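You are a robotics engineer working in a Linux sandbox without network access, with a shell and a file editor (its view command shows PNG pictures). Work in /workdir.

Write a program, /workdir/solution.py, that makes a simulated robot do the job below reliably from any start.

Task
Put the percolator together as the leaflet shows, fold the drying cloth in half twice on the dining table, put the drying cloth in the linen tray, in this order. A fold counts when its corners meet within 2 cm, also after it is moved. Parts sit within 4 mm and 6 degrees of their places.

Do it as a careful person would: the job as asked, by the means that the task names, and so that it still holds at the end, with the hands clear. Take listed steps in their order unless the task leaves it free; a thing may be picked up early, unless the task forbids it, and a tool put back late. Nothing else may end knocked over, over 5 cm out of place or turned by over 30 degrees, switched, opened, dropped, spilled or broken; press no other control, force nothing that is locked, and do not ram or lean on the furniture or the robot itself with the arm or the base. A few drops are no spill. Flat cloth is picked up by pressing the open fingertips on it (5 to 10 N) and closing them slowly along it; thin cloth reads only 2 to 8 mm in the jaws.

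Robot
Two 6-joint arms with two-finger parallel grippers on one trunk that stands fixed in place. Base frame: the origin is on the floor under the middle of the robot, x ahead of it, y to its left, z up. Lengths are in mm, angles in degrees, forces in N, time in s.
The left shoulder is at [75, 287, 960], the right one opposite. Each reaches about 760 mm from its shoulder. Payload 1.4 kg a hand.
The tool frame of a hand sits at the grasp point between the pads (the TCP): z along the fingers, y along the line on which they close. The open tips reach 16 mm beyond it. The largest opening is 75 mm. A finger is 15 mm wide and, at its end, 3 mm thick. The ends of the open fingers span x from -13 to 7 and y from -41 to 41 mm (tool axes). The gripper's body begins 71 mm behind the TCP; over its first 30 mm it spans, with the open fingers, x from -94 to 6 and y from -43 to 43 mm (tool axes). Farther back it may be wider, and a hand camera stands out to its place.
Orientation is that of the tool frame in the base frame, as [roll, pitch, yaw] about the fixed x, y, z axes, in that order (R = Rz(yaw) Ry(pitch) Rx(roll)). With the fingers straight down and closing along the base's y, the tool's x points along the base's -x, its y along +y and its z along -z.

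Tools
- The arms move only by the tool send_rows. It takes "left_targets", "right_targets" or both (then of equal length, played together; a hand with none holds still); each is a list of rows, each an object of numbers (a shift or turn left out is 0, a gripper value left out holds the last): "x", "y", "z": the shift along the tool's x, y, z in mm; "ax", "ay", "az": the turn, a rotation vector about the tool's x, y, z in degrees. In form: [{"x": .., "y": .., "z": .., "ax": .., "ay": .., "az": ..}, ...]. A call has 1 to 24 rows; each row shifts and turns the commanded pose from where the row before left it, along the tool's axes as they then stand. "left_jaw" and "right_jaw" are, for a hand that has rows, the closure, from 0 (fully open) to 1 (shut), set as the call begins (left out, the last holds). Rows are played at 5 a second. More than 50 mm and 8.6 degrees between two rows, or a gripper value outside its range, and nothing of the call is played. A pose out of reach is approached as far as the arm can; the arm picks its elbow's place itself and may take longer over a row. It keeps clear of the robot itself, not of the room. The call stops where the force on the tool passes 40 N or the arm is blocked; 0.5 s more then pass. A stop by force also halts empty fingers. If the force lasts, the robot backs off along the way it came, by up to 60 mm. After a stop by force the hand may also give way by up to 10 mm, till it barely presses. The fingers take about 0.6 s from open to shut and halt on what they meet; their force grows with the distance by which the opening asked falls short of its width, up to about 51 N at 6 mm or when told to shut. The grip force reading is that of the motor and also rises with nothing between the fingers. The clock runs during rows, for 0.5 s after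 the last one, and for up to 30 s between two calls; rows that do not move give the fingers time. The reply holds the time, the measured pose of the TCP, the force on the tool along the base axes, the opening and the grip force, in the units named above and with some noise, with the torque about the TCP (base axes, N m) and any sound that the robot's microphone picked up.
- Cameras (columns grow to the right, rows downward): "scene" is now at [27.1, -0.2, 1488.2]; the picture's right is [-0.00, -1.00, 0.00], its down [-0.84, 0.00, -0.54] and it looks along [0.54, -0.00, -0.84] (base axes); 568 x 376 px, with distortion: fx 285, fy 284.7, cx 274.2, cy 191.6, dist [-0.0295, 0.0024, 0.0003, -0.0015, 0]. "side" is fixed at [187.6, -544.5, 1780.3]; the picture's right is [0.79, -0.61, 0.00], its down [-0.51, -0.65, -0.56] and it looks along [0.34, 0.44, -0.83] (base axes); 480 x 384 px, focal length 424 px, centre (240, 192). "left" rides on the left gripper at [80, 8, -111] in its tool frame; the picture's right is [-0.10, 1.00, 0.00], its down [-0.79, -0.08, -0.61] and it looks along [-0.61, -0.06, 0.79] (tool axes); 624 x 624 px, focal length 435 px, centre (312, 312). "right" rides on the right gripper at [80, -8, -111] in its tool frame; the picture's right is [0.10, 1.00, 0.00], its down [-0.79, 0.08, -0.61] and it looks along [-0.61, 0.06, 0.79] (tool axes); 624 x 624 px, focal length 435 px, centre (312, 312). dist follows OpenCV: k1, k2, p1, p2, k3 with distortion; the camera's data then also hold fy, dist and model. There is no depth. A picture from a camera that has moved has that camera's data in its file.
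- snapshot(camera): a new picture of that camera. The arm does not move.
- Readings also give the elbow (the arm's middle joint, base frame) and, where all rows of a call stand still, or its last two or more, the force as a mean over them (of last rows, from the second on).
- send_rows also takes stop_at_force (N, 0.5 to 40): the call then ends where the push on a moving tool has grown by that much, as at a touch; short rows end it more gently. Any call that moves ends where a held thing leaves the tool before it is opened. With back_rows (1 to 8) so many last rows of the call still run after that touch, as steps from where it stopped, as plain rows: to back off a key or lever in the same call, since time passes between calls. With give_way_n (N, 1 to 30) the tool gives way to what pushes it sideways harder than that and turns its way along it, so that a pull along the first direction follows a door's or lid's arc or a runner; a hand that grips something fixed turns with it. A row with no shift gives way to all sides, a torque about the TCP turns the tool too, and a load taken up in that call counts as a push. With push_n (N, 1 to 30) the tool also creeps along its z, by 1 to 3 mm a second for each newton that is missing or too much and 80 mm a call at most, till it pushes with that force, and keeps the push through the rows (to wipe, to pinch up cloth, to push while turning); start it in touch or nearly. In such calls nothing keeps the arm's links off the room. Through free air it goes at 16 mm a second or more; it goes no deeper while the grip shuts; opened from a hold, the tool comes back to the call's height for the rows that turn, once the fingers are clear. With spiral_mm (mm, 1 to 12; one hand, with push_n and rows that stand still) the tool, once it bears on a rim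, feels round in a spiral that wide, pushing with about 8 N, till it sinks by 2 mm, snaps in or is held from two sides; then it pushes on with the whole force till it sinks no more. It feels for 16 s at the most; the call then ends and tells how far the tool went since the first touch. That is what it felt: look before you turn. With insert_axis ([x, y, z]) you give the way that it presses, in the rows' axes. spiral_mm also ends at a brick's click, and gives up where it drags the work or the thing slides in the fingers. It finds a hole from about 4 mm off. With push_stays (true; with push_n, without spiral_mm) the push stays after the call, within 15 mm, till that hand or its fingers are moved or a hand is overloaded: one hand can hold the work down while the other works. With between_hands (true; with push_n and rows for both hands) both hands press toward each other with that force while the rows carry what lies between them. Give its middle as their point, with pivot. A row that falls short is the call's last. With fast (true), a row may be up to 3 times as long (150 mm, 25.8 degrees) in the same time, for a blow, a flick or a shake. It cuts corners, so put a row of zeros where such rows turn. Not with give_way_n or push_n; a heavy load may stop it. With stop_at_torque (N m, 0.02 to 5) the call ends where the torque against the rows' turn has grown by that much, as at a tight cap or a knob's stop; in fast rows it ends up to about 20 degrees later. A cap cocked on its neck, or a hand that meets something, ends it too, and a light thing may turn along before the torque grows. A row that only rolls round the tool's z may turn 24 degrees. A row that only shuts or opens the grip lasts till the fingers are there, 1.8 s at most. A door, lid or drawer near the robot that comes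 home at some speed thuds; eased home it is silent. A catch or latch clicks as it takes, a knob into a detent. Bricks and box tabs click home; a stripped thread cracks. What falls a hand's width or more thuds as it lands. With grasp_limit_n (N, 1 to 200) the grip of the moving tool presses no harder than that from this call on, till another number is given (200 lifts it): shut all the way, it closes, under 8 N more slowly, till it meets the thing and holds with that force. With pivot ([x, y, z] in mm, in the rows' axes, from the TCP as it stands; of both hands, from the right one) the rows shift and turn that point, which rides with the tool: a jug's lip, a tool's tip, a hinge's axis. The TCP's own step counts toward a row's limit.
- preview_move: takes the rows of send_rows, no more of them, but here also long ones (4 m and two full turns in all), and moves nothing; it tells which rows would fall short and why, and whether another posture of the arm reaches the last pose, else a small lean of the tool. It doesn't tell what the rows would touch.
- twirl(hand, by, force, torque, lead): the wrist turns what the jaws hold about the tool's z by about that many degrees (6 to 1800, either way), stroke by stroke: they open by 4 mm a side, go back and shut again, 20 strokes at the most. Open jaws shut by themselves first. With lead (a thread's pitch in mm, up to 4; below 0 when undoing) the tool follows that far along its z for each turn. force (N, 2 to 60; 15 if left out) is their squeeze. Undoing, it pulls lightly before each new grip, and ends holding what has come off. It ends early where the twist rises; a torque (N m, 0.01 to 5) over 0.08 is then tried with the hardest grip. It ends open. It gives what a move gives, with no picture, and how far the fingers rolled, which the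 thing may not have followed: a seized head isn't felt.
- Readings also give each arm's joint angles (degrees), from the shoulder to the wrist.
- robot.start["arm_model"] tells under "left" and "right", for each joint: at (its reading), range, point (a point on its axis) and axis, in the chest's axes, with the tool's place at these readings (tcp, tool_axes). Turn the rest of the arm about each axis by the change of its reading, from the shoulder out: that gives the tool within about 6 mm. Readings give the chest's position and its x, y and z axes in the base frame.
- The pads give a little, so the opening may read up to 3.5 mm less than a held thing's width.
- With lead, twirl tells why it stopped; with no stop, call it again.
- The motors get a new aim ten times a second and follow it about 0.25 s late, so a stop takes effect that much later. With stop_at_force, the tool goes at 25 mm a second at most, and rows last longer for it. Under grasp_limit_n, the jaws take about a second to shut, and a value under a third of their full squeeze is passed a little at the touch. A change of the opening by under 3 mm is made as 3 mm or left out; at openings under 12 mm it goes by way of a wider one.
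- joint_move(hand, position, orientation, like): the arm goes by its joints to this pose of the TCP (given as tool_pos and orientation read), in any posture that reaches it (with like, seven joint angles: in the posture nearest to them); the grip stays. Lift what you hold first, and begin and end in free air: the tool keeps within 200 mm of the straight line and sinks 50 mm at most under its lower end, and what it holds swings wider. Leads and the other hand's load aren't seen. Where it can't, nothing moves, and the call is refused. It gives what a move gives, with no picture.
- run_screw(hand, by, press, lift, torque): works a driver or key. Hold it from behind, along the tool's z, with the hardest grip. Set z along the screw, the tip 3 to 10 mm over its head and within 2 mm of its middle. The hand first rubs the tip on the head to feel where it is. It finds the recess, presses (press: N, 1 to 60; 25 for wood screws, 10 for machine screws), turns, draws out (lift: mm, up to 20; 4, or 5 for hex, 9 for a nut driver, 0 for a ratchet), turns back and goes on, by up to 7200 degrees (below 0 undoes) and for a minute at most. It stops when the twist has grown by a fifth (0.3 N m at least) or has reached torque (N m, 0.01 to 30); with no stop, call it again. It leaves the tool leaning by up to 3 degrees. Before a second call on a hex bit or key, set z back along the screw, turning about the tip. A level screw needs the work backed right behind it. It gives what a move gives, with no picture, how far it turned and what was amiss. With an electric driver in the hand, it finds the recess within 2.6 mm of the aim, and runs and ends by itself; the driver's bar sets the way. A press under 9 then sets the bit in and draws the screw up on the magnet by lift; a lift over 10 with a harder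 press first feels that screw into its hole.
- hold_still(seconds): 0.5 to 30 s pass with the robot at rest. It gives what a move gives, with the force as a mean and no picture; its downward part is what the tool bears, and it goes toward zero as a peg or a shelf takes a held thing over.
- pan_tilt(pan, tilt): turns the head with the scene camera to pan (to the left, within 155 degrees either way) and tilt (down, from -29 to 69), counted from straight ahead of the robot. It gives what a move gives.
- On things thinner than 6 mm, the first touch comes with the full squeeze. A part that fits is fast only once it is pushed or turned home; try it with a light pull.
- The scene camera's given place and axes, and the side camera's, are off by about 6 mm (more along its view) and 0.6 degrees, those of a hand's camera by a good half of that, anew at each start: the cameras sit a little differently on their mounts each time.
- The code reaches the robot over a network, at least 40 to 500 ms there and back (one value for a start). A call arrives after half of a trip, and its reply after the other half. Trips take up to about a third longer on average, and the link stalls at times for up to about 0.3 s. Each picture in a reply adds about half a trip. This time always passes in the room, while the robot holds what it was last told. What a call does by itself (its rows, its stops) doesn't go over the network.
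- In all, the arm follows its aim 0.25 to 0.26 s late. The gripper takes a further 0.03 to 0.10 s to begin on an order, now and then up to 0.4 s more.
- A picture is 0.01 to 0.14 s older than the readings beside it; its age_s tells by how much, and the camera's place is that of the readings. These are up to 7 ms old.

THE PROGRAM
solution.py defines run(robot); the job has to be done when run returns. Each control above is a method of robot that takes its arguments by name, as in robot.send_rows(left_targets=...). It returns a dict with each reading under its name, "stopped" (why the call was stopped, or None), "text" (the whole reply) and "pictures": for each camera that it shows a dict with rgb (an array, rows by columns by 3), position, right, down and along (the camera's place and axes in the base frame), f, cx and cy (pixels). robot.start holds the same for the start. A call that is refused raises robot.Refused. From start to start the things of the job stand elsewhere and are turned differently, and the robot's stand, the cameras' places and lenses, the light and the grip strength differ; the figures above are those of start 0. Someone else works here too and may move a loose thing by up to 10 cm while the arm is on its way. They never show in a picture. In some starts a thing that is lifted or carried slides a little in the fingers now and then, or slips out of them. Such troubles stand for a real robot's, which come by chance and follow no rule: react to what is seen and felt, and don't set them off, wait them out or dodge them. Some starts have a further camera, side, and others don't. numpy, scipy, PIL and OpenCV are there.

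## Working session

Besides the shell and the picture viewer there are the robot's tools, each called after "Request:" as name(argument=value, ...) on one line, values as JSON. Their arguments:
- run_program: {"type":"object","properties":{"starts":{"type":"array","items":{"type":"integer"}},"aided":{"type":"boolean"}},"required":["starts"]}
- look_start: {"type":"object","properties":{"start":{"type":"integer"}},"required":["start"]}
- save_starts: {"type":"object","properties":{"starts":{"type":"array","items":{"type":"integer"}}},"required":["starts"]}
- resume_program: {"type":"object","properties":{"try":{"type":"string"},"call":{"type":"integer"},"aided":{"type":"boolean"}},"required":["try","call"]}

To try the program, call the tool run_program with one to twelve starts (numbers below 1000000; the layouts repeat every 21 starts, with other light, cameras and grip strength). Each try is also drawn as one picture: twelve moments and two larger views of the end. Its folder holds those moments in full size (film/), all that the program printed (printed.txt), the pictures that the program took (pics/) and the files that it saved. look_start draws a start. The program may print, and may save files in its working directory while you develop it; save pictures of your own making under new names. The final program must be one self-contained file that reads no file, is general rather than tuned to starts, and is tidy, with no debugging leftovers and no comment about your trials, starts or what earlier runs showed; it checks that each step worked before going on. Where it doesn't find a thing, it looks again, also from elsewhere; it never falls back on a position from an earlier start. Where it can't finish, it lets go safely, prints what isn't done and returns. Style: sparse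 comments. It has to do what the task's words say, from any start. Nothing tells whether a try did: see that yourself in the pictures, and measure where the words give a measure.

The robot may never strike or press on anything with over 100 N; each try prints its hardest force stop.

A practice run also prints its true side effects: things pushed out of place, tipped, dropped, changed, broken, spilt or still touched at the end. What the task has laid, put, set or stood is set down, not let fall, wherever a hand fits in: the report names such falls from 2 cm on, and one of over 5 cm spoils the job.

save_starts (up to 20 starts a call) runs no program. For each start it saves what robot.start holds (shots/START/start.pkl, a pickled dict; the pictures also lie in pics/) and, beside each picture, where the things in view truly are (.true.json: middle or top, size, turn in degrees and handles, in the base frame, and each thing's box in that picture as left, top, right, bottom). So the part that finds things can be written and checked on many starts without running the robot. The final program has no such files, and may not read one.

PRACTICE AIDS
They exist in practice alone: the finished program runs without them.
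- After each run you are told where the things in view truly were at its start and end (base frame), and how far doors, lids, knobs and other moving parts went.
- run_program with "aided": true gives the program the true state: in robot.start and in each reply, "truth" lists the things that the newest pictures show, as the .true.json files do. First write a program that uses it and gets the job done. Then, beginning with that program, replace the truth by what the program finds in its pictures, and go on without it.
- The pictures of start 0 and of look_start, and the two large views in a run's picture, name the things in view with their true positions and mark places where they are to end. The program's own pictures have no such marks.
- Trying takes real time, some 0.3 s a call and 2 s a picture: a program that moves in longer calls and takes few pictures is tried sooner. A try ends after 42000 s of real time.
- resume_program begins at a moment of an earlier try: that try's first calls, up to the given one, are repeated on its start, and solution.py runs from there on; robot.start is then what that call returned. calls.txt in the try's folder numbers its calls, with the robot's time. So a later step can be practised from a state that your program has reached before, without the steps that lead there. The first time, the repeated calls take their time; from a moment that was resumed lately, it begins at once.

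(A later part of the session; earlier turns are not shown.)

View /workdir/pics/m.png

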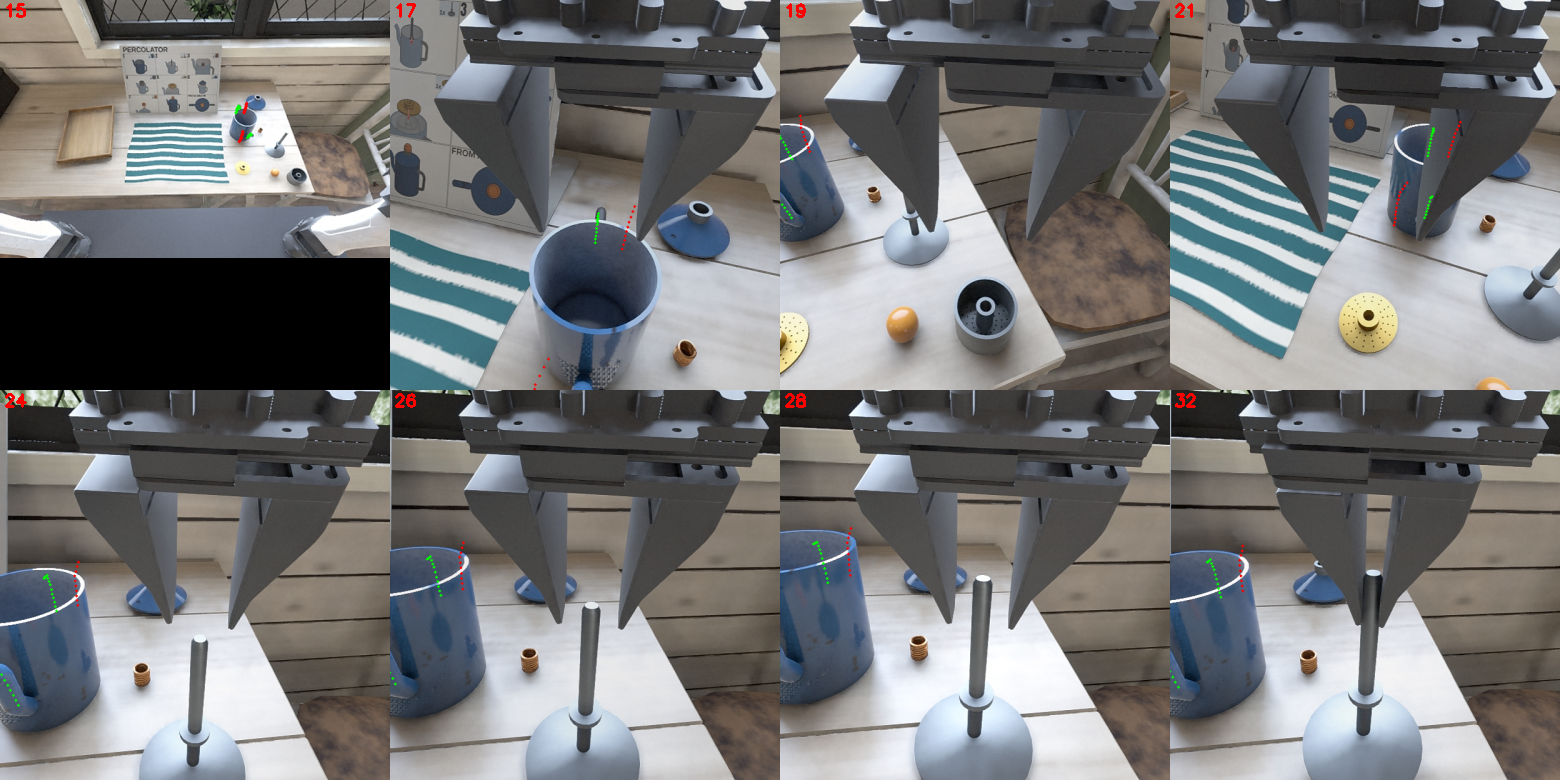

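```bash
cd /workdir && grep -n "def vote_on_pot" -A75 dev/src/e_find.py; cat /tmp/t10.py; echo ------; cat /tmp/t9.py; echo -----; cat dev/q35.py; echo ----; cat dev/q37.py
```

```text
159:    def vote_on_pot(self, view):
160-        """Which way spout and handle stand out, from all pictures so far."""
161-        pot, eye = self.parts["pot"], view.pose()[0]
162-        if pot.known:
163-            pixels = view.project(WINGS @ rot(np.outer(POT_YAWS * DEG, UP)).swapaxes(-1, -2) + pot.at())
164-            counted = view.shows(pixels) & (sample(view.free(), pixels) > 0.9)
165-            for part in (part for part in self.parts.values() if part.known):
166-                counted[counted] = ~part.hides(view.cast(pixels[counted]), eye)
167-            green, blue, light = sample(view.tints(), pixels).transpose(2, 0, 1)
168-            votes = (((blue > np.maximum(0.6 * green, 0.15)) | (light < -1)) - 0.4) * counted
169-            self.pot_votes += sum(np.roll(votes.sum(1), shift) for shift in (-1, 0, 0, 1))
170-            self.room.pot_yaw = POT_YAWS[self.pot_votes.argmax()]
171-
172-    def scan(self, view, wanted=None):
173-        """Fit all loose parts to a hand's picture, and search it for those that are not where they were."""
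174-        parts = [part for part in self.loose() if part.sure]
175-        for part in parts:
176-            part.loosen(0.4)
177-        matches = self.follow(view, parts)
178-        for part in self.loose():
179-            match = matches.get(part.name)
180-            if match is not None and match < MATCH and self.in_plain_sight(view, part):
181-                LOG("DOUBT", part.name, match)  #D
182-                part.sure = False
183-            if (not part.sure or part is wanted and (match or 0) < MATCH) and self.search(view, part):
184-                matches[part.name] = 1.0
185-        for part in self.loose():
186-            if part.known and not part.sure and part.name not in matches:
187-                before, match = self.belief.save(), self.follow(view, [part])[part.name] or 0
188-                part.sure = match > 0.75 and self.colour_fits(view, part, part.at()[None])[0][0] > 0.2
189-                if part.sure:
190-                    matches[part.name] = match
191-                else:
192-                    self.belief.restore(before)
193-        SHOW(self, view, self.loose(), matches)  #D
194-        if (matches.get("pot") or 0) > MATCH:
195-            self.vote_on_pot(view)
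196-        return matches
197-
198-    def in_plain_sight(self, view, part):
199-        points, eye = part.shape.marks()[0][:48] @ part.pose()[1].T + part.at(), view.pose()[0]
200-        rays = points + np.multiply.outer(np.arange(0, 150, 4), unit(eye - points))
201-        seen = view.shows(view.project(points)) & (self.room.wings(rays).min(0) > 2)
202-        for cover in self.covers(view):
203-            if cover is not part:
204-                seen[seen] = ~cover.hides(points[seen], eye)
205-        return seen.mean() > 0.7
206-
207-    def lookout(self, arm, target, swing=0.0, height=185.0):
208-        """A picture from where this hand's camera has a clear view of the target."""
209-        swings, pitches = grid(np.arange(-60, 61, 15), np.arange(-14, 56, 8)).reshape(-1, 2).T
210-        R = facing(heading(target - arm.base) + swings, pitches)
211-        p = target + height * R[..., 2] / R[:, 2:, 2]
212-        q, miss = arm.solve(p, R)
213-        cost = (np.abs(swings - swing) + np.abs(pitches - 10) + 1000 * (miss > 1)
214-                + 10 * np.maximum(35 - self.room.clearance(arm, q), 0))
215-        rim = target + 12 * level(np.arange(0, 360, 90)) + 4 * UP
216-        for part in self.room.standing():
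217-            if norm((part.at() - target)[:2]) > 25:
218-                cost += [150 * part.hides(rim, eye).mean() for eye in p + R @ arm.mount[0]]
219-        self.travel(arm, p[cost.argmin()], R[cost.argmin()])
220-        return self.view(arm.side)
221-
222-    def hunt(self, part):
223-        """Spots to look at for a part, and from which side: where it was, where its colour shows, all round the pot."""
224-        pot, seen = self.parts["pot"], []
225-        for fresh in (False, True):
226-            if fresh:
227-                self.overview()
228-            for swing in (0, 45, -45) if part.known else ():
229-                yield part.spot(), swing
230-            part.known = part is pot and part.known
231-        for score, place, _ in self.proposals(self.scene, part):
232-            if score > 0.4 and len(seen) < 3 and all(norm(place - other) > 70 for other in seen):
233-                seen.append(place)
234-                yield place, 0
exec(open('/workdir/dev/lib.py').read())
run='135_start196'; S=[int(f[-7:-4]) for f in sorted(glob.glob(f'/workdir/runs/{run}/s[0-9]*.pkl'))]; ims=[];labs=[]; tot=0
for c in S[6:14]:
    j,v=at(run,c); j.pot_votes=np.zeros(120); pot=j.parts['pot']
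    if not pot.known: pot.put(at(run,S[7])[0].parts['pot'].at(),3)
    m=track(v,[pot],j.covers(v))['pot'] or 0
    j.vote_on_pot(v); tot=tot+j.pot_votes*(m>MATCH); print(c,v.name,bool(j.right.load),round(m,2),'own',j.room.pot_yaw,j.pot_votes[[3,55]],'total',POT_YAWS[np.argmax(tot)],tot[[3,55]])
    im=np.uint8(255*(v.rgb[...,::-1]/255)**.7).copy()
    for yaw,col in ((9,(0,255,0)),(165,(0,0,255))):
        for x in v.project(WINGS@rot(UP*yaw*DEG).T+pot.at()): cv2.circle(im,tuple(np.int32(x.clip(-9999,9999))),2,col,-1)
    ims.append(im[::-1,::-1] if v.arm else im); labs.append(c)
mont(ims,'/workdir/pics/m.png',4,390,labs)
------
exec(open('/workdir/dev/lib.py').read())
import time
for run in ('135_start196','125_start183','125_start173'):
    S=[int(f[-7:-4]) for f in sorted(glob.glob(f'/workdir/runs/{run}/s[0-9]*.pkl'))]; votes=np.zeros(len(POT_YAWS)); out=[]
    for c in S[7:14]:
        j,v=at(run,c); j.pot_votes=votes
        if (track(v,[j.parts['pot']],j.covers(v))['pot'] or 0)>MATCH:
            t=time.process_time(); j.vote_on_pot(v); out.append((j.room.pot_yaw,round(time.process_time()-t,2)))
    print(run,j.T['pot']['yaw'],out)
-----
exec(open('/workdir/dev/lib.py').read())
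from multiprocessing import Pool
R=pickle.load(open('/tmp/potviews.pkl','rb'))
W=np.vstack([polyline([(-68,0,60),(-73,0,95),(-84,0,107)],6),polyline([(62,0,97),(76,0,94),(80,0,80),(80,0,45)],6)])
def one(x):
    run,a,yaw,b=x
    j,v=at(run,a); j.belief.restore(b); pot=j.parts['pot']; pot.known=True; eye=v.pose()[0]
    P=W@rot(np.outer(np.arange(0,360,3)*DEG,UP)).swapaxes(-1,-2)+pot.at(); px=v.project(P); c=v.shows(px)&(sample(v.free(),px)>.9)
    for o in j.covers(v):
        if isinstance(o,Part): c[c]=~o.hides(v.cast(px[c]),eye)
    return run,a,yaw,v.name,c,sample(v.tints(),px),sample(v.likeness('pot'),px)
with Pool(2) as p: O=p.map(one,R)
pickle.dump((W,O),open('/tmp/potsamples.pkl','wb'))
----
exec(open('/workdir/dev/lib.py').read())
W,O=pickle.load(open('/tmp/potsamples.pkl','rb'))
load=[bool(_load(f'/workdir/runs/{o[0]}/s{o[1]:03d}.pkl')[0]['right'].load) for o in O]
def ev(name,f,use):
    E={}; V={}
    for (run,a,yaw,cam,c,t,l),ld in zip(O,load):
        V[run]=V.get(run,np.zeros(120))+f(c,t,l,cam)*use(ld,cam); v=2*V[run]+np.roll(V[run],1)+np.roll(V[run],-1)
        E.setdefault(run,[]).append((3*v.argmax()-yaw+90)%180-90)
    h=np.concatenate([x[1:] for x in E.values()])
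    print(name,'mean %.1f sd %.1f max %.0f >6: %.3f'%(h.mean(),h.std(),abs(h).max(),(abs(h)>6).mean()),[(r[-3:],[int(e) for e in x[:12]]) for r,x in E.items() if max(abs(np.array(x[1:])))>6])
blue=lambda t:(t[...,1]>0.15)&(t[...,1]>0.6*t[...,0])
for b in (0.35,0.4,0.5):
  for d in (-0.9,-1.1):
    for n,use in (('all',lambda ld,cam:1),('scan',lambda ld,cam:not ld)):
        ev(f'{b} {d} {n}',lambda c,t,l,cam:(((blue(t)|(t[...,2]<d))-b)*c).sum(1),use)
```

```bash
cd /workdir; wc -l dev/src/*
```

```text
   252 dev/src/a_core.py
    77 dev/src/a_debug.py
   611 dev/src/b_vision.py
   116 dev/src/c_room.py
   106 dev/src/d_drive.py
   249 dev/src/e_find.py
   457 dev/src/f_assemble.py
   408 dev/src/g_fold.py
    39 dev/src/y_run.py
  2315 total
```

```bash
cd /workdir && sed -n 1,158p dev/src/e_find.py; cat dev/src/c_room.py
```

```text
BY_SIZE = ("pot", "lid", "cup", "plate", "stem", "knob", "spring")
WINGS = np.vstack([polyline([(-68, 0, 60), (-73, 0, 95), (-84, 0, 107)], 6),
                   polyline([(62, 0, 97), (76, 0, 94), (80, 0, 80), (80, 0, 45)], 6)])
POT_YAWS = np.arange(0.0, 360.0, 3.0)
SPOTS = grid(np.arange(190, 860, 4), np.arange(-660, 240, 4), [TABLE]).reshape(-1, 3)


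class Finder(Driver):
    """Finds the things on the table, and finds them again when they have been moved."""

    def __init__(self, robot):
        super().__init__(robot)
        self.scene, self.pot_votes, self.first_places = None, np.zeros(len(POT_YAWS)), []

    def survey(self):
        for arm in self.arms.values():
            self.park(arm)
            self.calibrate(arm)
        self.overview()
        for name in BY_SIZE:
            if not self.parts[name].sure:
                self.locate(self.parts[name])
        self.first_places = [part.at() for part in self.parts.values()]
        track(self.scene, self.loose(), self.covers(self.scene))
        self.find_furniture(self.scene)

    def overview(self):
        self.park(self.right)
        self.scene = self.view("scene")
        self.find_furniture(self.scene)
        for part in self.loose():
            if not part.sure:
                self.search(self.scene, part)
        self.vote_on_pot(self.scene)
        SHOW(self, self.scene, self.loose(), {})  #D

    def loose(self):
        return [self.parts[name] for name in BY_SIZE if not self.parts[name].carrier]

    def stack(self):
        return [self.parts[name] for name in BY_SIZE if self.parts[name].seated or name == "pot"]

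    def find_furniture(self, view):
        """Find the leaflet and the tray; tells whether the tray was seen."""
        darkness = -np.clip(view.tints()[..., 2], -1.2, 0.3)
        foot, yaw, score = self.sweep(view, darkness, Leaflet.marks(), (480, 820), (-300, 400), range(-20, 21, 10), 0.1)
        LOG("leaflet", foot, yaw, score)  #D
        if score > 0.7:
            self.room.leaflet = Leaflet(foot, yaw)
        return self.find_tray(view)

    def find_tray(self, view):
        tints, tray = view.tints(), self.room.tray
        warmth = np.clip(-tints[..., 0] - tints[..., 1], -0.05, 0.5)
        place, yaw, score = self.sweep(view, warmth, tray.marks(), (280, 740), (100, 760), range(-90, 90, 10), 0.05)
        LOG("tray", place, yaw, score, place - tray.pose()[0])  #D
        if score > 0.45:
            tray.put(place, yaw, 8)
            track(view, [tray], [])
            LOG("tray fit", self.belief["tray"], TRUE("tray"))  #D
        return score > 0.45

    def tray_has_moved(self):
        """Follow the tray if its edges are gone from their place and clearly show nearby."""
        view, tray, before = self.view("scene"), self.room.tray, self.belief.save()
        place, old = tray.at(0, 0, 0), track(view, [tray], [], lock=False)["tray"] or 0
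        LOG("tray stays", old)  #D
        if old < 0.3 and self.find_tray(view) and 20 < norm(tray.at(0, 0, 0) - place) < 120:
            if (track(view, [tray], [])["tray"] or 0) > 0.55:
                return True
        self.belief.restore(before)
        return False

    @staticmethod
    def sweep(view, tone, marks, xs, ys, yaws, floor):
        """The place and yaw at which the marks fit best, coarsely and then finely."""
        xs, ys = np.arange(*xs, 12), np.arange(*ys, 12)
        for blur in (2.0, 1.5):
            tries, smooth = grid(xs, ys, [TABLE]).reshape(-1, 3), cv2.GaussianBlur(tone, (0, 0), blur)
            scores = np.array([view.match(smooth, marks, tries, yaw, floor) for yaw in yaws])
            k, i = np.unravel_index(scores.argmax(), scores.shape)
            place, yaw = tries[i], yaws[k]
            xs, ys, yaws = place[0] + np.arange(-15, 16, 3), place[1] + np.arange(-15, 16, 3), yaw + np.arange(-8, 9, 2)
        return place, yaw, scores.max()

    @staticmethod
    def colour_fits(view, part, places, rests=((0, 0),)):
        tone = view.likeness(part.name) - view.likeness("table")
        return [view.match(tone, part.shape.marks(*rest), places, heading(places - view.pose()[0]), 0.8) for rest in rests]

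    def follow(self, view, parts):
        """Fit these parts to a picture. Once the lid hides the pot, it speaks for it."""
        lid = self.parts["lid"]
        covered = lid.seated and lid.carrier in parts
        matches = track(view, [lid] * covered + [part for part in parts if not (covered and part is lid)], self.covers(view))
        if covered and (matches["lid"] or 0) > (matches["pot"] or 0):
            matches["pot"] = matches["lid"]
        return matches

    def proposals(self, view, part):
        """Where a picture shows a part's colour: the score, the place and the rest for each, the best first."""
        eye, pixels = view.pose()[0], view.project(SPOTS + part.shape.height / 4 * UP)
        glow = cv2.dilate(view.likeness(part.name) * view.free(), None, iterations=4)
        coloured = view.shows(pixels) & (sample(glow, pixels.reshape(2, -1, 2)).ravel() > 0.4)
        places, behind = SPOTS[coloured], view.cast(pixels[coloured])
        others = [cover for cover in self.covers(view) if cover not in (self.stack() if part.name == "pot" else [part])]
        for other in others:
            free = ~other.hides(behind, eye)
            if other in self.room.standing():
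                free &= norm((places - other.at())[:, :2]) > other.shape.radius + part.shape.radius * (not part.upset) - 8
            elif other is self.room.leaflet:
                free &= other.distance(places) > -4
            places, behind = places[free], behind[free]
        rests, found = part.rests() if len(places) else {}, []
        for rest, scores in zip(rests, self.colour_fits(view, part, places, rests)):
            for _ in range(2 if rest[0] else 4):
                place, score = places[scores.argmax()], scores.max()
                if score > (0.5 - 0.1 * bool(rest[0]) if view.arm else 0.3):
                    scores[norm(places - place) < part.shape.radius + 12] = 0
                    found.append((score, place, rest))
        return sorted(found, key=lambda proposal: -proposal[0])

    def search(self, view, part):
        """Look for a part anywhere in a picture: its colour proposes places, its edges decide."""
        eye, before, best = view.pose()[0], (self.belief.save(), dict(vars(part))), (0, None)
        for score, place, (tilt, turn) in self.proposals(view, part):
            if tilt:
                part.lay(place, heading(place - eye) + turn, tilt, 40)
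            else:
                part.put(place, 40)
            middle = part.at(part.shape.height / 2)
            sight = view.motion(middle[None])[0] @ (part.twist() - view.twist()) / (2 + part.shape.height / (8 if tilt else 40))
            self.belief.update(self.belief.save(), sight * norm(middle - eye) / view.f, np.zeros(2))
            match = self.follow(view, [part])[part.name] or 0
            if tilt and match > MATCH:
                part.loosen(3)
                match = self.follow(view, [part])[part.name] or 0
            merit = match + score
            if part.upset:
                edges = len(Outline(view, part, self.covers(view)).points)
                merit += (match - 0.4) * (2 + edges / 20) - 0.4 * part.rests()[tilt, turn]
            if match > PAR("show", 0.55) or not tilt: LOG("    candidate", part.name, place[:2], score, match, *([tilt, turn, merit, part.pose()[1][:, 2]] if part.upset else []))  #D
            if match > 0.62 and merit > best[0] and (not tilt or self.in_plain_sight(view, part)):
                best = merit, (self.belief.save(), dict(vars(part)))
            self.belief.restore(before[0])
        belief, state = best[1] or before
        self.belief.restore(belief)
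        vars(part).update(state)
        if best[0]:
            part.loosen(1)
            part.sure = bool(view.arm)
            LOG("found", part.name, view.name, part.at(), *(["AXIS", part.pose()[1][:, 2], TRUE(part.name)] if part.upset else []))  #D
            if part.name == "pot":
                self.pot_votes *= 0
        return bool(best[0])



def box_distance(points, middle, half, yaw=0.0):
    beyond = np.abs((points - middle) @ rot(UP * yaw * DEG)) - half
    return norm(np.maximum(beyond, 0)) + np.minimum(beyond.max(-1), 0)


def hand_balls(arm, width):
    """Balls (x, y, z, radius) that outline a hand in its tool frame."""
    balls = []
    for z, side in itertools.product(np.r_[16:-50:-4, -57, -63, -69], (-1, 1)):
        thick, far = (np.interp(z, Fingers.DEPTHS, v) for v in (Fingers.THICKNESS, Fingers.FAR_SIDE))
        corners = [(5.4, thick), (far, 0), (far, thick)]
        if z % 12 == 4 or z < -50:
            corners += [(5.4, 0), (far / 3, thick), (far / 1.5, thick)]
        balls += [(x, side * (width / 2 + y), z, 0) for x, y in corners]
    balls += [(x, y, -76, 10) for x in (-86, -65, -44, -23, -2) for y in (-36, -12, 12, 36)]
    balls += [(x, y, -102, 16) for x in (-80, -44, -8) for y in (-30, 30)]
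    balls += [(-44, 0, -125, 36), (-44, 0, -165, 36), (5, 0, -130, 13), (30, 0, -130, 13), (55, 0, -130, 13)]
    return np.array(balls + [(87, -9 * arm.mirror, -123, 20)])


class Room:
    """What stands about, for keeping the arms clear of it."""

    def __init__(self, belief):
        self.parts = {name: Part(name, belief) for name in SHAPES}
        self.arms = {}
        self.pot_yaw, self.leaflet, self.tray = 0.0, None, Tray("tray", belief)

    def standing(self):
        return [part for part in self.parts.values() if part.known and not isinstance(part.carrier, Arm)]

    def wings(self, points):
        """From these points to the pot's spout and handle."""
        x, y, z = np.moveaxis((points - self.parts["pot"].at()) @ rot(UP * self.pot_yaw * DEG), -1, 0)
        beyond = np.hypot(np.maximum(np.abs(x) - 85, 0), np.maximum(np.abs(z - 68) - 39, 0))
        return np.hypot(np.hypot(beyond, np.maximum(52 - np.abs(x), 0)), y) - 8 + 1000 * (not self.parts["pot"].known)

    def distance(self, points, skip=()):
        """From these points to the nearest thing other than the table."""
        gaps = [box_distance(points, [0, 0, 600], [162, 470, 268]), self.wings(points)]
        for part in self.standing():
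            if part not in skip:
                p, R = part.pose()
                gaps.append(part.shape.distance((points - p) @ R))
        if self.leaflet:
            gaps.append(self.leaflet.distance(points))
        if self.tray.known and self.tray not in skip:
            p, R = self.tray.pose()
            gaps.append(box_distance(points, p, np.r_[Tray.HALF, Tray.HEIGHT], heading(R[:, 0])))
        return np.min(gaps, 0)

    def balls(self, arm, q, width=None, load=True):
        """Centres and radii of the balls that outline an arm and its load, for a batch of joint angles."""
        p, R, axes, joints = arm.true_chain(q)
        balls = hand_balls(arm, arm.width if width is None else width)
        if load and arm.load:
            (tool_p, tool_R), (load_p, load_R) = arm.pose(), arm.load.pose()
            skin = np.array([r * level(yaw) + z * UP for r, z in arm.load.shape.section if z == 0 or r > 20
                             for yaw in range(0, 360, 45)])
            balls = np.vstack([balls, np.c_[(skin @ load_R.T + load_p - tool_p) @ tool_R, np.zeros(len(skin))]])
        links = np.concatenate([joints[..., 3:5, :], joints[..., 4:5, :] - 25 * axes[..., 4:5, :] * arm.mirror,
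                                (joints[..., 2:3, :] + 2 * joints[..., 3:4, :]) / 3], -2)
        centres = np.concatenate([balls[:, :3] @ R.swapaxes(-1, -2) + p[..., None, :], links], -2)
        return centres, np.r_[balls[:, 3], 45, 38, 38, 42]

    def clearance(self, arm, q, width=None, skip=(), load=True, table=0.0):
        """Least gap between an arm and all else; the fingers' gap to the table counts as greater by `table`."""
        centres, radii = self.balls(arm, q, width, load)
        gaps = np.minimum(self.distance(centres, skip), centres[..., 2] - TABLE + table * (radii == 0)) - radii
        gaps = np.minimum(gaps, norm((centres - arm.base)[..., :2]) - radii - 32 + np.maximum(centres[..., 2] - 1050, 0))
        other = self.arms["left" if arm.side == "right" else "right"]
        theirs, their_radii = self.balls(other, other.q)
        big, their_big = radii > 15, their_radii > 15
        apart = norm(centres[..., big, None, :] - theirs[their_big]) - radii[big, None] - their_radii[their_big]
        return np.minimum(gaps.min(-1), apart.min((-1, -2)) - 25)

    def route(self, arm, goal, margin=20.0):
        """Joint angles from here to the goal, by way of raised poses where the direct way is not clear."""
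        ends, stops = np.array([arm.q, goal]), []
        for q in ends:
            p, R = arm.true_chain(q)[:2]
            inward = unit((arm.base - p) * [1, 1, 0])
            shifts = [up * UP + back * inward for up in (30, 70, 120, 180, 250) for back in (0, 50, 120)]
            stops.append([q] + list(arm.solve(p + np.array(shifts), R, lever=25)[0]))
        allowed = np.minimum(self.clearance(arm, ends) - 0.5, margin)
        tips, known = arm.true_chain(ends)[0], {}

        def leg(a, b):
            if (a, b) not in known:
                first, last = stops[a[0]][a[1]], stops[b[0]][b[1]]
                qs = np.linspace(first, last, int(np.abs(last - first).max() / 0.03) + 2)
                away = norm(arm.true_chain(qs)[0][:, None] - tips)
                wanted = np.minimum((allowed + 0.25 * np.maximum(away - 25, 0)).min(1), margin)
                known[a, b] = (self.clearance(arm, qs) - wanted).min(), qs
            return known[a, b]

        places = [arm.true_chain(np.array(qs))[0] for qs in stops]
        # A load goes straight up to its height before it goes sideways.
        slant = bool(arm.load) * 3 * (norm((places[0] - tips[0])[:, :2]) + np.maximum(tips[1, 2] - places[0][:, 2], 0))
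        ways = sorted(itertools.product(range(len(stops[0])), repeat=2), key=lambda w: slant[w[0]] + norm(
            np.diff([tips[0], places[0][w[0]], places[1][w[1]], tips[1]], axis=0)).sum())
        best = -np.inf, None
        for i, j in ways:
            legs, worst = [((0, 0), (0, i)), ((1, j), (1, 0)), ((0, i), (1, j))], np.inf
            for a, b in legs:
                worst = min(worst, leg(a, b)[0]) if worst > best[0] else worst
            if worst > best[0]:
                best = worst, np.vstack([leg(*legs[k])[1] for k in (0, 2, 1)])
            if worst >= 0:
                break
        LOG("route", i, j, round(best[0], 1), allowed)  #D
        if best[0] < -0.8 * margin:
            raise Trouble(f"no clear way for the {arm.side} arm")
        return best[1]
```

```bash
cd /workdir && cat dev/lib.py; grep -n "def " dev/src/b_vision.py dev/src/a_core.py
```

```text
import glob,pickle,json,sys,time
for _f in sorted(glob.glob('/workdir/dev/src/[a-y]_*.py')): exec(compile(open(_f).read(),_f,'exec'))
sys.path.insert(0,'/workdir/dev')
from mont import mont
np.set_printoptions(suppress=True,precision=2,linewidth=170)
NAMES={'coffee pot':'pot','pump stem':'stem','copper spring':'spring','coffee filter cup':'cup','spreader plate':'plate','coffee pot lid':'lid','amber knob':'knob'}
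def things(st):
    T={}
    for f in glob.glob(f'/workdir/shots/{st}/pics/*.true.json'):
        for t in json.load(open(f))['things']: T[NAMES.get(t['name'],t['name'])]=t
    return T
def start(st): return pickle.load(open(f'/workdir/shots/{st}/start.pkl','rb'))
def draw(view,bodies,covers,k=1):
    im=cv2.resize(view.rgb[...,::-1],None,fx=k,fy=k,interpolation=cv2.INTER_CUBIC)
    for b in bodies:
        o=Outline(view,b,covers if b.name!='fingers' else [])
        if len(o.points):
            for x in o.projected()[0]: cv2.circle(im,tuple(np.int32(((x+.5)*k-.5)*16)),10,(0,0,255),-1,shift=4)
    return im
def at(run,call,cls=None):
    """state just before a snapshot was processed, and its view"""
    d=glob.glob(f'/workdir/runs/{run}')[0]; st,cam,pic,T=_load(f'{d}/s{call:03d}.pkl'); cls=cls or globals().get('Job') or globals().get('Folder') or Assembler; j=cls.__new__(cls); vars(j).update(st)
    for f in j.fingers.values(): f.__init__(f.arm)
    for p in j.parts.values(): vars(p).setdefault('upset',False); vars(p).setdefault('toppled',False)
    S=sorted(glob.glob(d+'/s[0-9]*.pkl')); P=[p for p in sorted(glob.glob(d+'/pics/*.png')) if '/000_' not in p][-len(S):]
    pic['rgb']=cv2.imread(P[S.index(f'{d}/s{call:03d}.pkl')])[...,::-1]; j.T=T
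    return j,View(pic,cam,j.belief,j.arms.get(cam))
dev/src/b_vision.py:8:    def __init__(self, section, rims, sides):
dev/src/b_vision.py:15:    def distance(self, points):
dev/src/b_vision.py:21:    def depth(self, rise, height):
dev/src/b_vision.py:26:    def marks(self, tilt=0.0, turn=0.0):
dev/src/b_vision.py:35:    def edges(self, eye, step):
dev/src/b_vision.py:56:    def hides(self, points, eye):
dev/src/b_vision.py:109:    def __init__(self, name, belief):
dev/src/b_vision.py:116:    def seated(self):
dev/src/b_vision.py:119:    def put(self, place, spread, carrier=None):
dev/src/b_vision.py:124:    def unseat(self):
dev/src/b_vision.py:129:    def lay(self, place, yaw, tilt, spread):
dev/src/b_vision.py:136:    def loosen(self, spread):
dev/src/b_vision.py:139:    def rests(self):
dev/src/b_vision.py:144:    def attach(self, arm):
dev/src/b_vision.py:153:    def clamp(self, arm):
dev/src/b_vision.py:159:    def anchor(self):
dev/src/b_vision.py:163:    def pose(self):
dev/src/b_vision.py:168:    def at(self, height=0.0):
dev/src/b_vision.py:172:    def spot(self):
dev/src/b_vision.py:176:    def twist(self):
dev/src/b_vision.py:180:    def edges(self, eye, step):
dev/src/b_vision.py:183:    def hides(self, points, eye):
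dev/src/b_vision.py:191:    def __init__(self, name, belief):
dev/src/b_vision.py:195:    def put(self, place, yaw, spread):
dev/src/b_vision.py:199:    def pose(self):
dev/src/b_vision.py:203:    def at(self, *offset):
dev/src/b_vision.py:207:    def twist(self):
dev/src/b_vision.py:220:    def unwaved(self, x, y):
dev/src/b_vision.py:223:    def dark(self, x, y):
dev/src/b_vision.py:227:    def edges(self, eye, step):
dev/src/b_vision.py:237:    def align(self, view, covers, prior, mask, errors, bands, span=(-250, 250), height=1.0):
dev/src/b_vision.py:254:    def fit(self, view, covers):
dev/src/b_vision.py:268:    def strays(self, view, covers):
dev/src/b_vision.py:274:    def flanks(self, view, tip, shifts):
dev/src/b_vision.py:286:    def flap_marks(self, half, height):
dev/src/b_vision.py:291:    def fit_flap(self, view, covers, half, corner, yaw, height):
dev/src/b_vision.py:305:    def ring(self, beyond, height, step):
dev/src/b_vision.py:309:    def marks(self):
dev/src/b_vision.py:313:    def edges(self, eye, step):
dev/src/b_vision.py:330:    def __init__(self, foot, yaw):
dev/src/b_vision.py:334:    def marks(cls):
dev/src/b_vision.py:340:    def hides(self, points, eye):
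dev/src/b_vision.py:347:    def distance(self, points):
dev/src/b_vision.py:369:    def __init__(self, arm):
dev/src/b_vision.py:373:    def edges(self, eye, step):
dev/src/b_vision.py:383:    def hides(self, points, eye):
dev/src/b_vision.py:398:    def __init__(self, picture, name, belief, arm=None):
dev/src/b_vision.py:418:    def pose(self):
dev/src/b_vision.py:425:    def twist(self):
dev/src/b_vision.py:431:    def project(self, points):
dev/src/b_vision.py:436:    def cast(self, pixels, height=TABLE):
dev/src/b_vision.py:442:    def shows(self, pixels, margin=5):
dev/src/b_vision.py:445:    def motion(self, points):
dev/src/b_vision.py:453:    def free(self):
dev/src/b_vision.py:463:    def tints(self):
dev/src/b_vision.py:474:    def likeness(self, name):
dev/src/b_vision.py:479:    def teal(self):
dev/src/b_vision.py:483:    def cloth(self, height=TABLE + 2, covers=()):
dev/src/b_vision.py:490:    def match(self, tone, marks, places, yaws, floor):
dev/src/b_vision.py:502:    def directions(self, blur):
dev/src/b_vision.py:512:    def nearest_edges(self, pixels, normals, reach):
dev/src/b_vision.py:527:def sample(image, pixels, how=cv2.INTER_LINEAR):
dev/src/b_vision.py:534:    def __init__(self, view, body, covers):
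dev/src/b_vision.py:544:    def projected(self):
dev/src/b_vision.py:551:    def lock(self, belief):
dev/src/b_vision.py:571:    def measure(self, reach):
dev/src/b_vision.py:586:def refine(belief, prior, outlines, reaches):
dev/src/b_vision.py:593:def track(view, bodies, covers, lock=True):
dev/src/a_core.py:22:def rot(vector):
dev/src/a_core.py:26:def rotvec(matrix):
dev/src/a_core.py:30:def norm(v):
dev/src/a_core.py:34:def unit(v):
dev/src/a_core.py:38:def skew(v):
dev/src/a_core.py:42:def heading(v):
dev/src/a_core.py:46:def level(yaw):
dev/src/a_core.py:50:def grid(*axes):
dev/src/a_core.py:54:def polyline(corners, step):
dev/src/a_core.py:59:def facing(yaw, pitch, spin=0.0):
dev/src/a_core.py:65:def twists(point, axes):
dev/src/a_core.py:73:    def __init__(self):
dev/src/a_core.py:76:    def __getitem__(self, name):
dev/src/a_core.py:79:    def reset(self, name, mean, spread):
dev/src/a_core.py:88:    def loosen(self, names, spread):
dev/src/a_core.py:93:    def place(self, name, block):
dev/src/a_core.py:99:    def save(self):
dev/src/a_core.py:102:    def restore(self, saved):
dev/src/a_core.py:105:    def update(self, prior, rows, misses):
dev/src/a_core.py:130:    def __init__(self, side, start, belief):
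dev/src/a_core.py:155:    def doubt(self):
dev/src/a_core.py:160:    def read(self, reply):
dev/src/a_core.py:168:    def chain(self, q):
dev/src/a_core.py:179:    def errors(self, q):
dev/src/a_core.py:195:    def corrected(self, p, R, basis):
dev/src/a_core.py:199:    def pose(self):
dev/src/a_core.py:202:    def tip(self):
dev/src/a_core.py:206:    def twist(self):
dev/src/a_core.py:209:    def true_chain(self, q):
dev/src/a_core.py:213:    def solve(self, p, R, lever=200.0, chain=None):
dev/src/a_core.py:231:    def stance(self, tip, R, chain=None):
dev/src/a_core.py:237:    def lead(self, force):
dev/src/a_core.py:243:    def reading_for(self, p, R):
dev/src/a_core.py:250:def picture_pose(picture):
```

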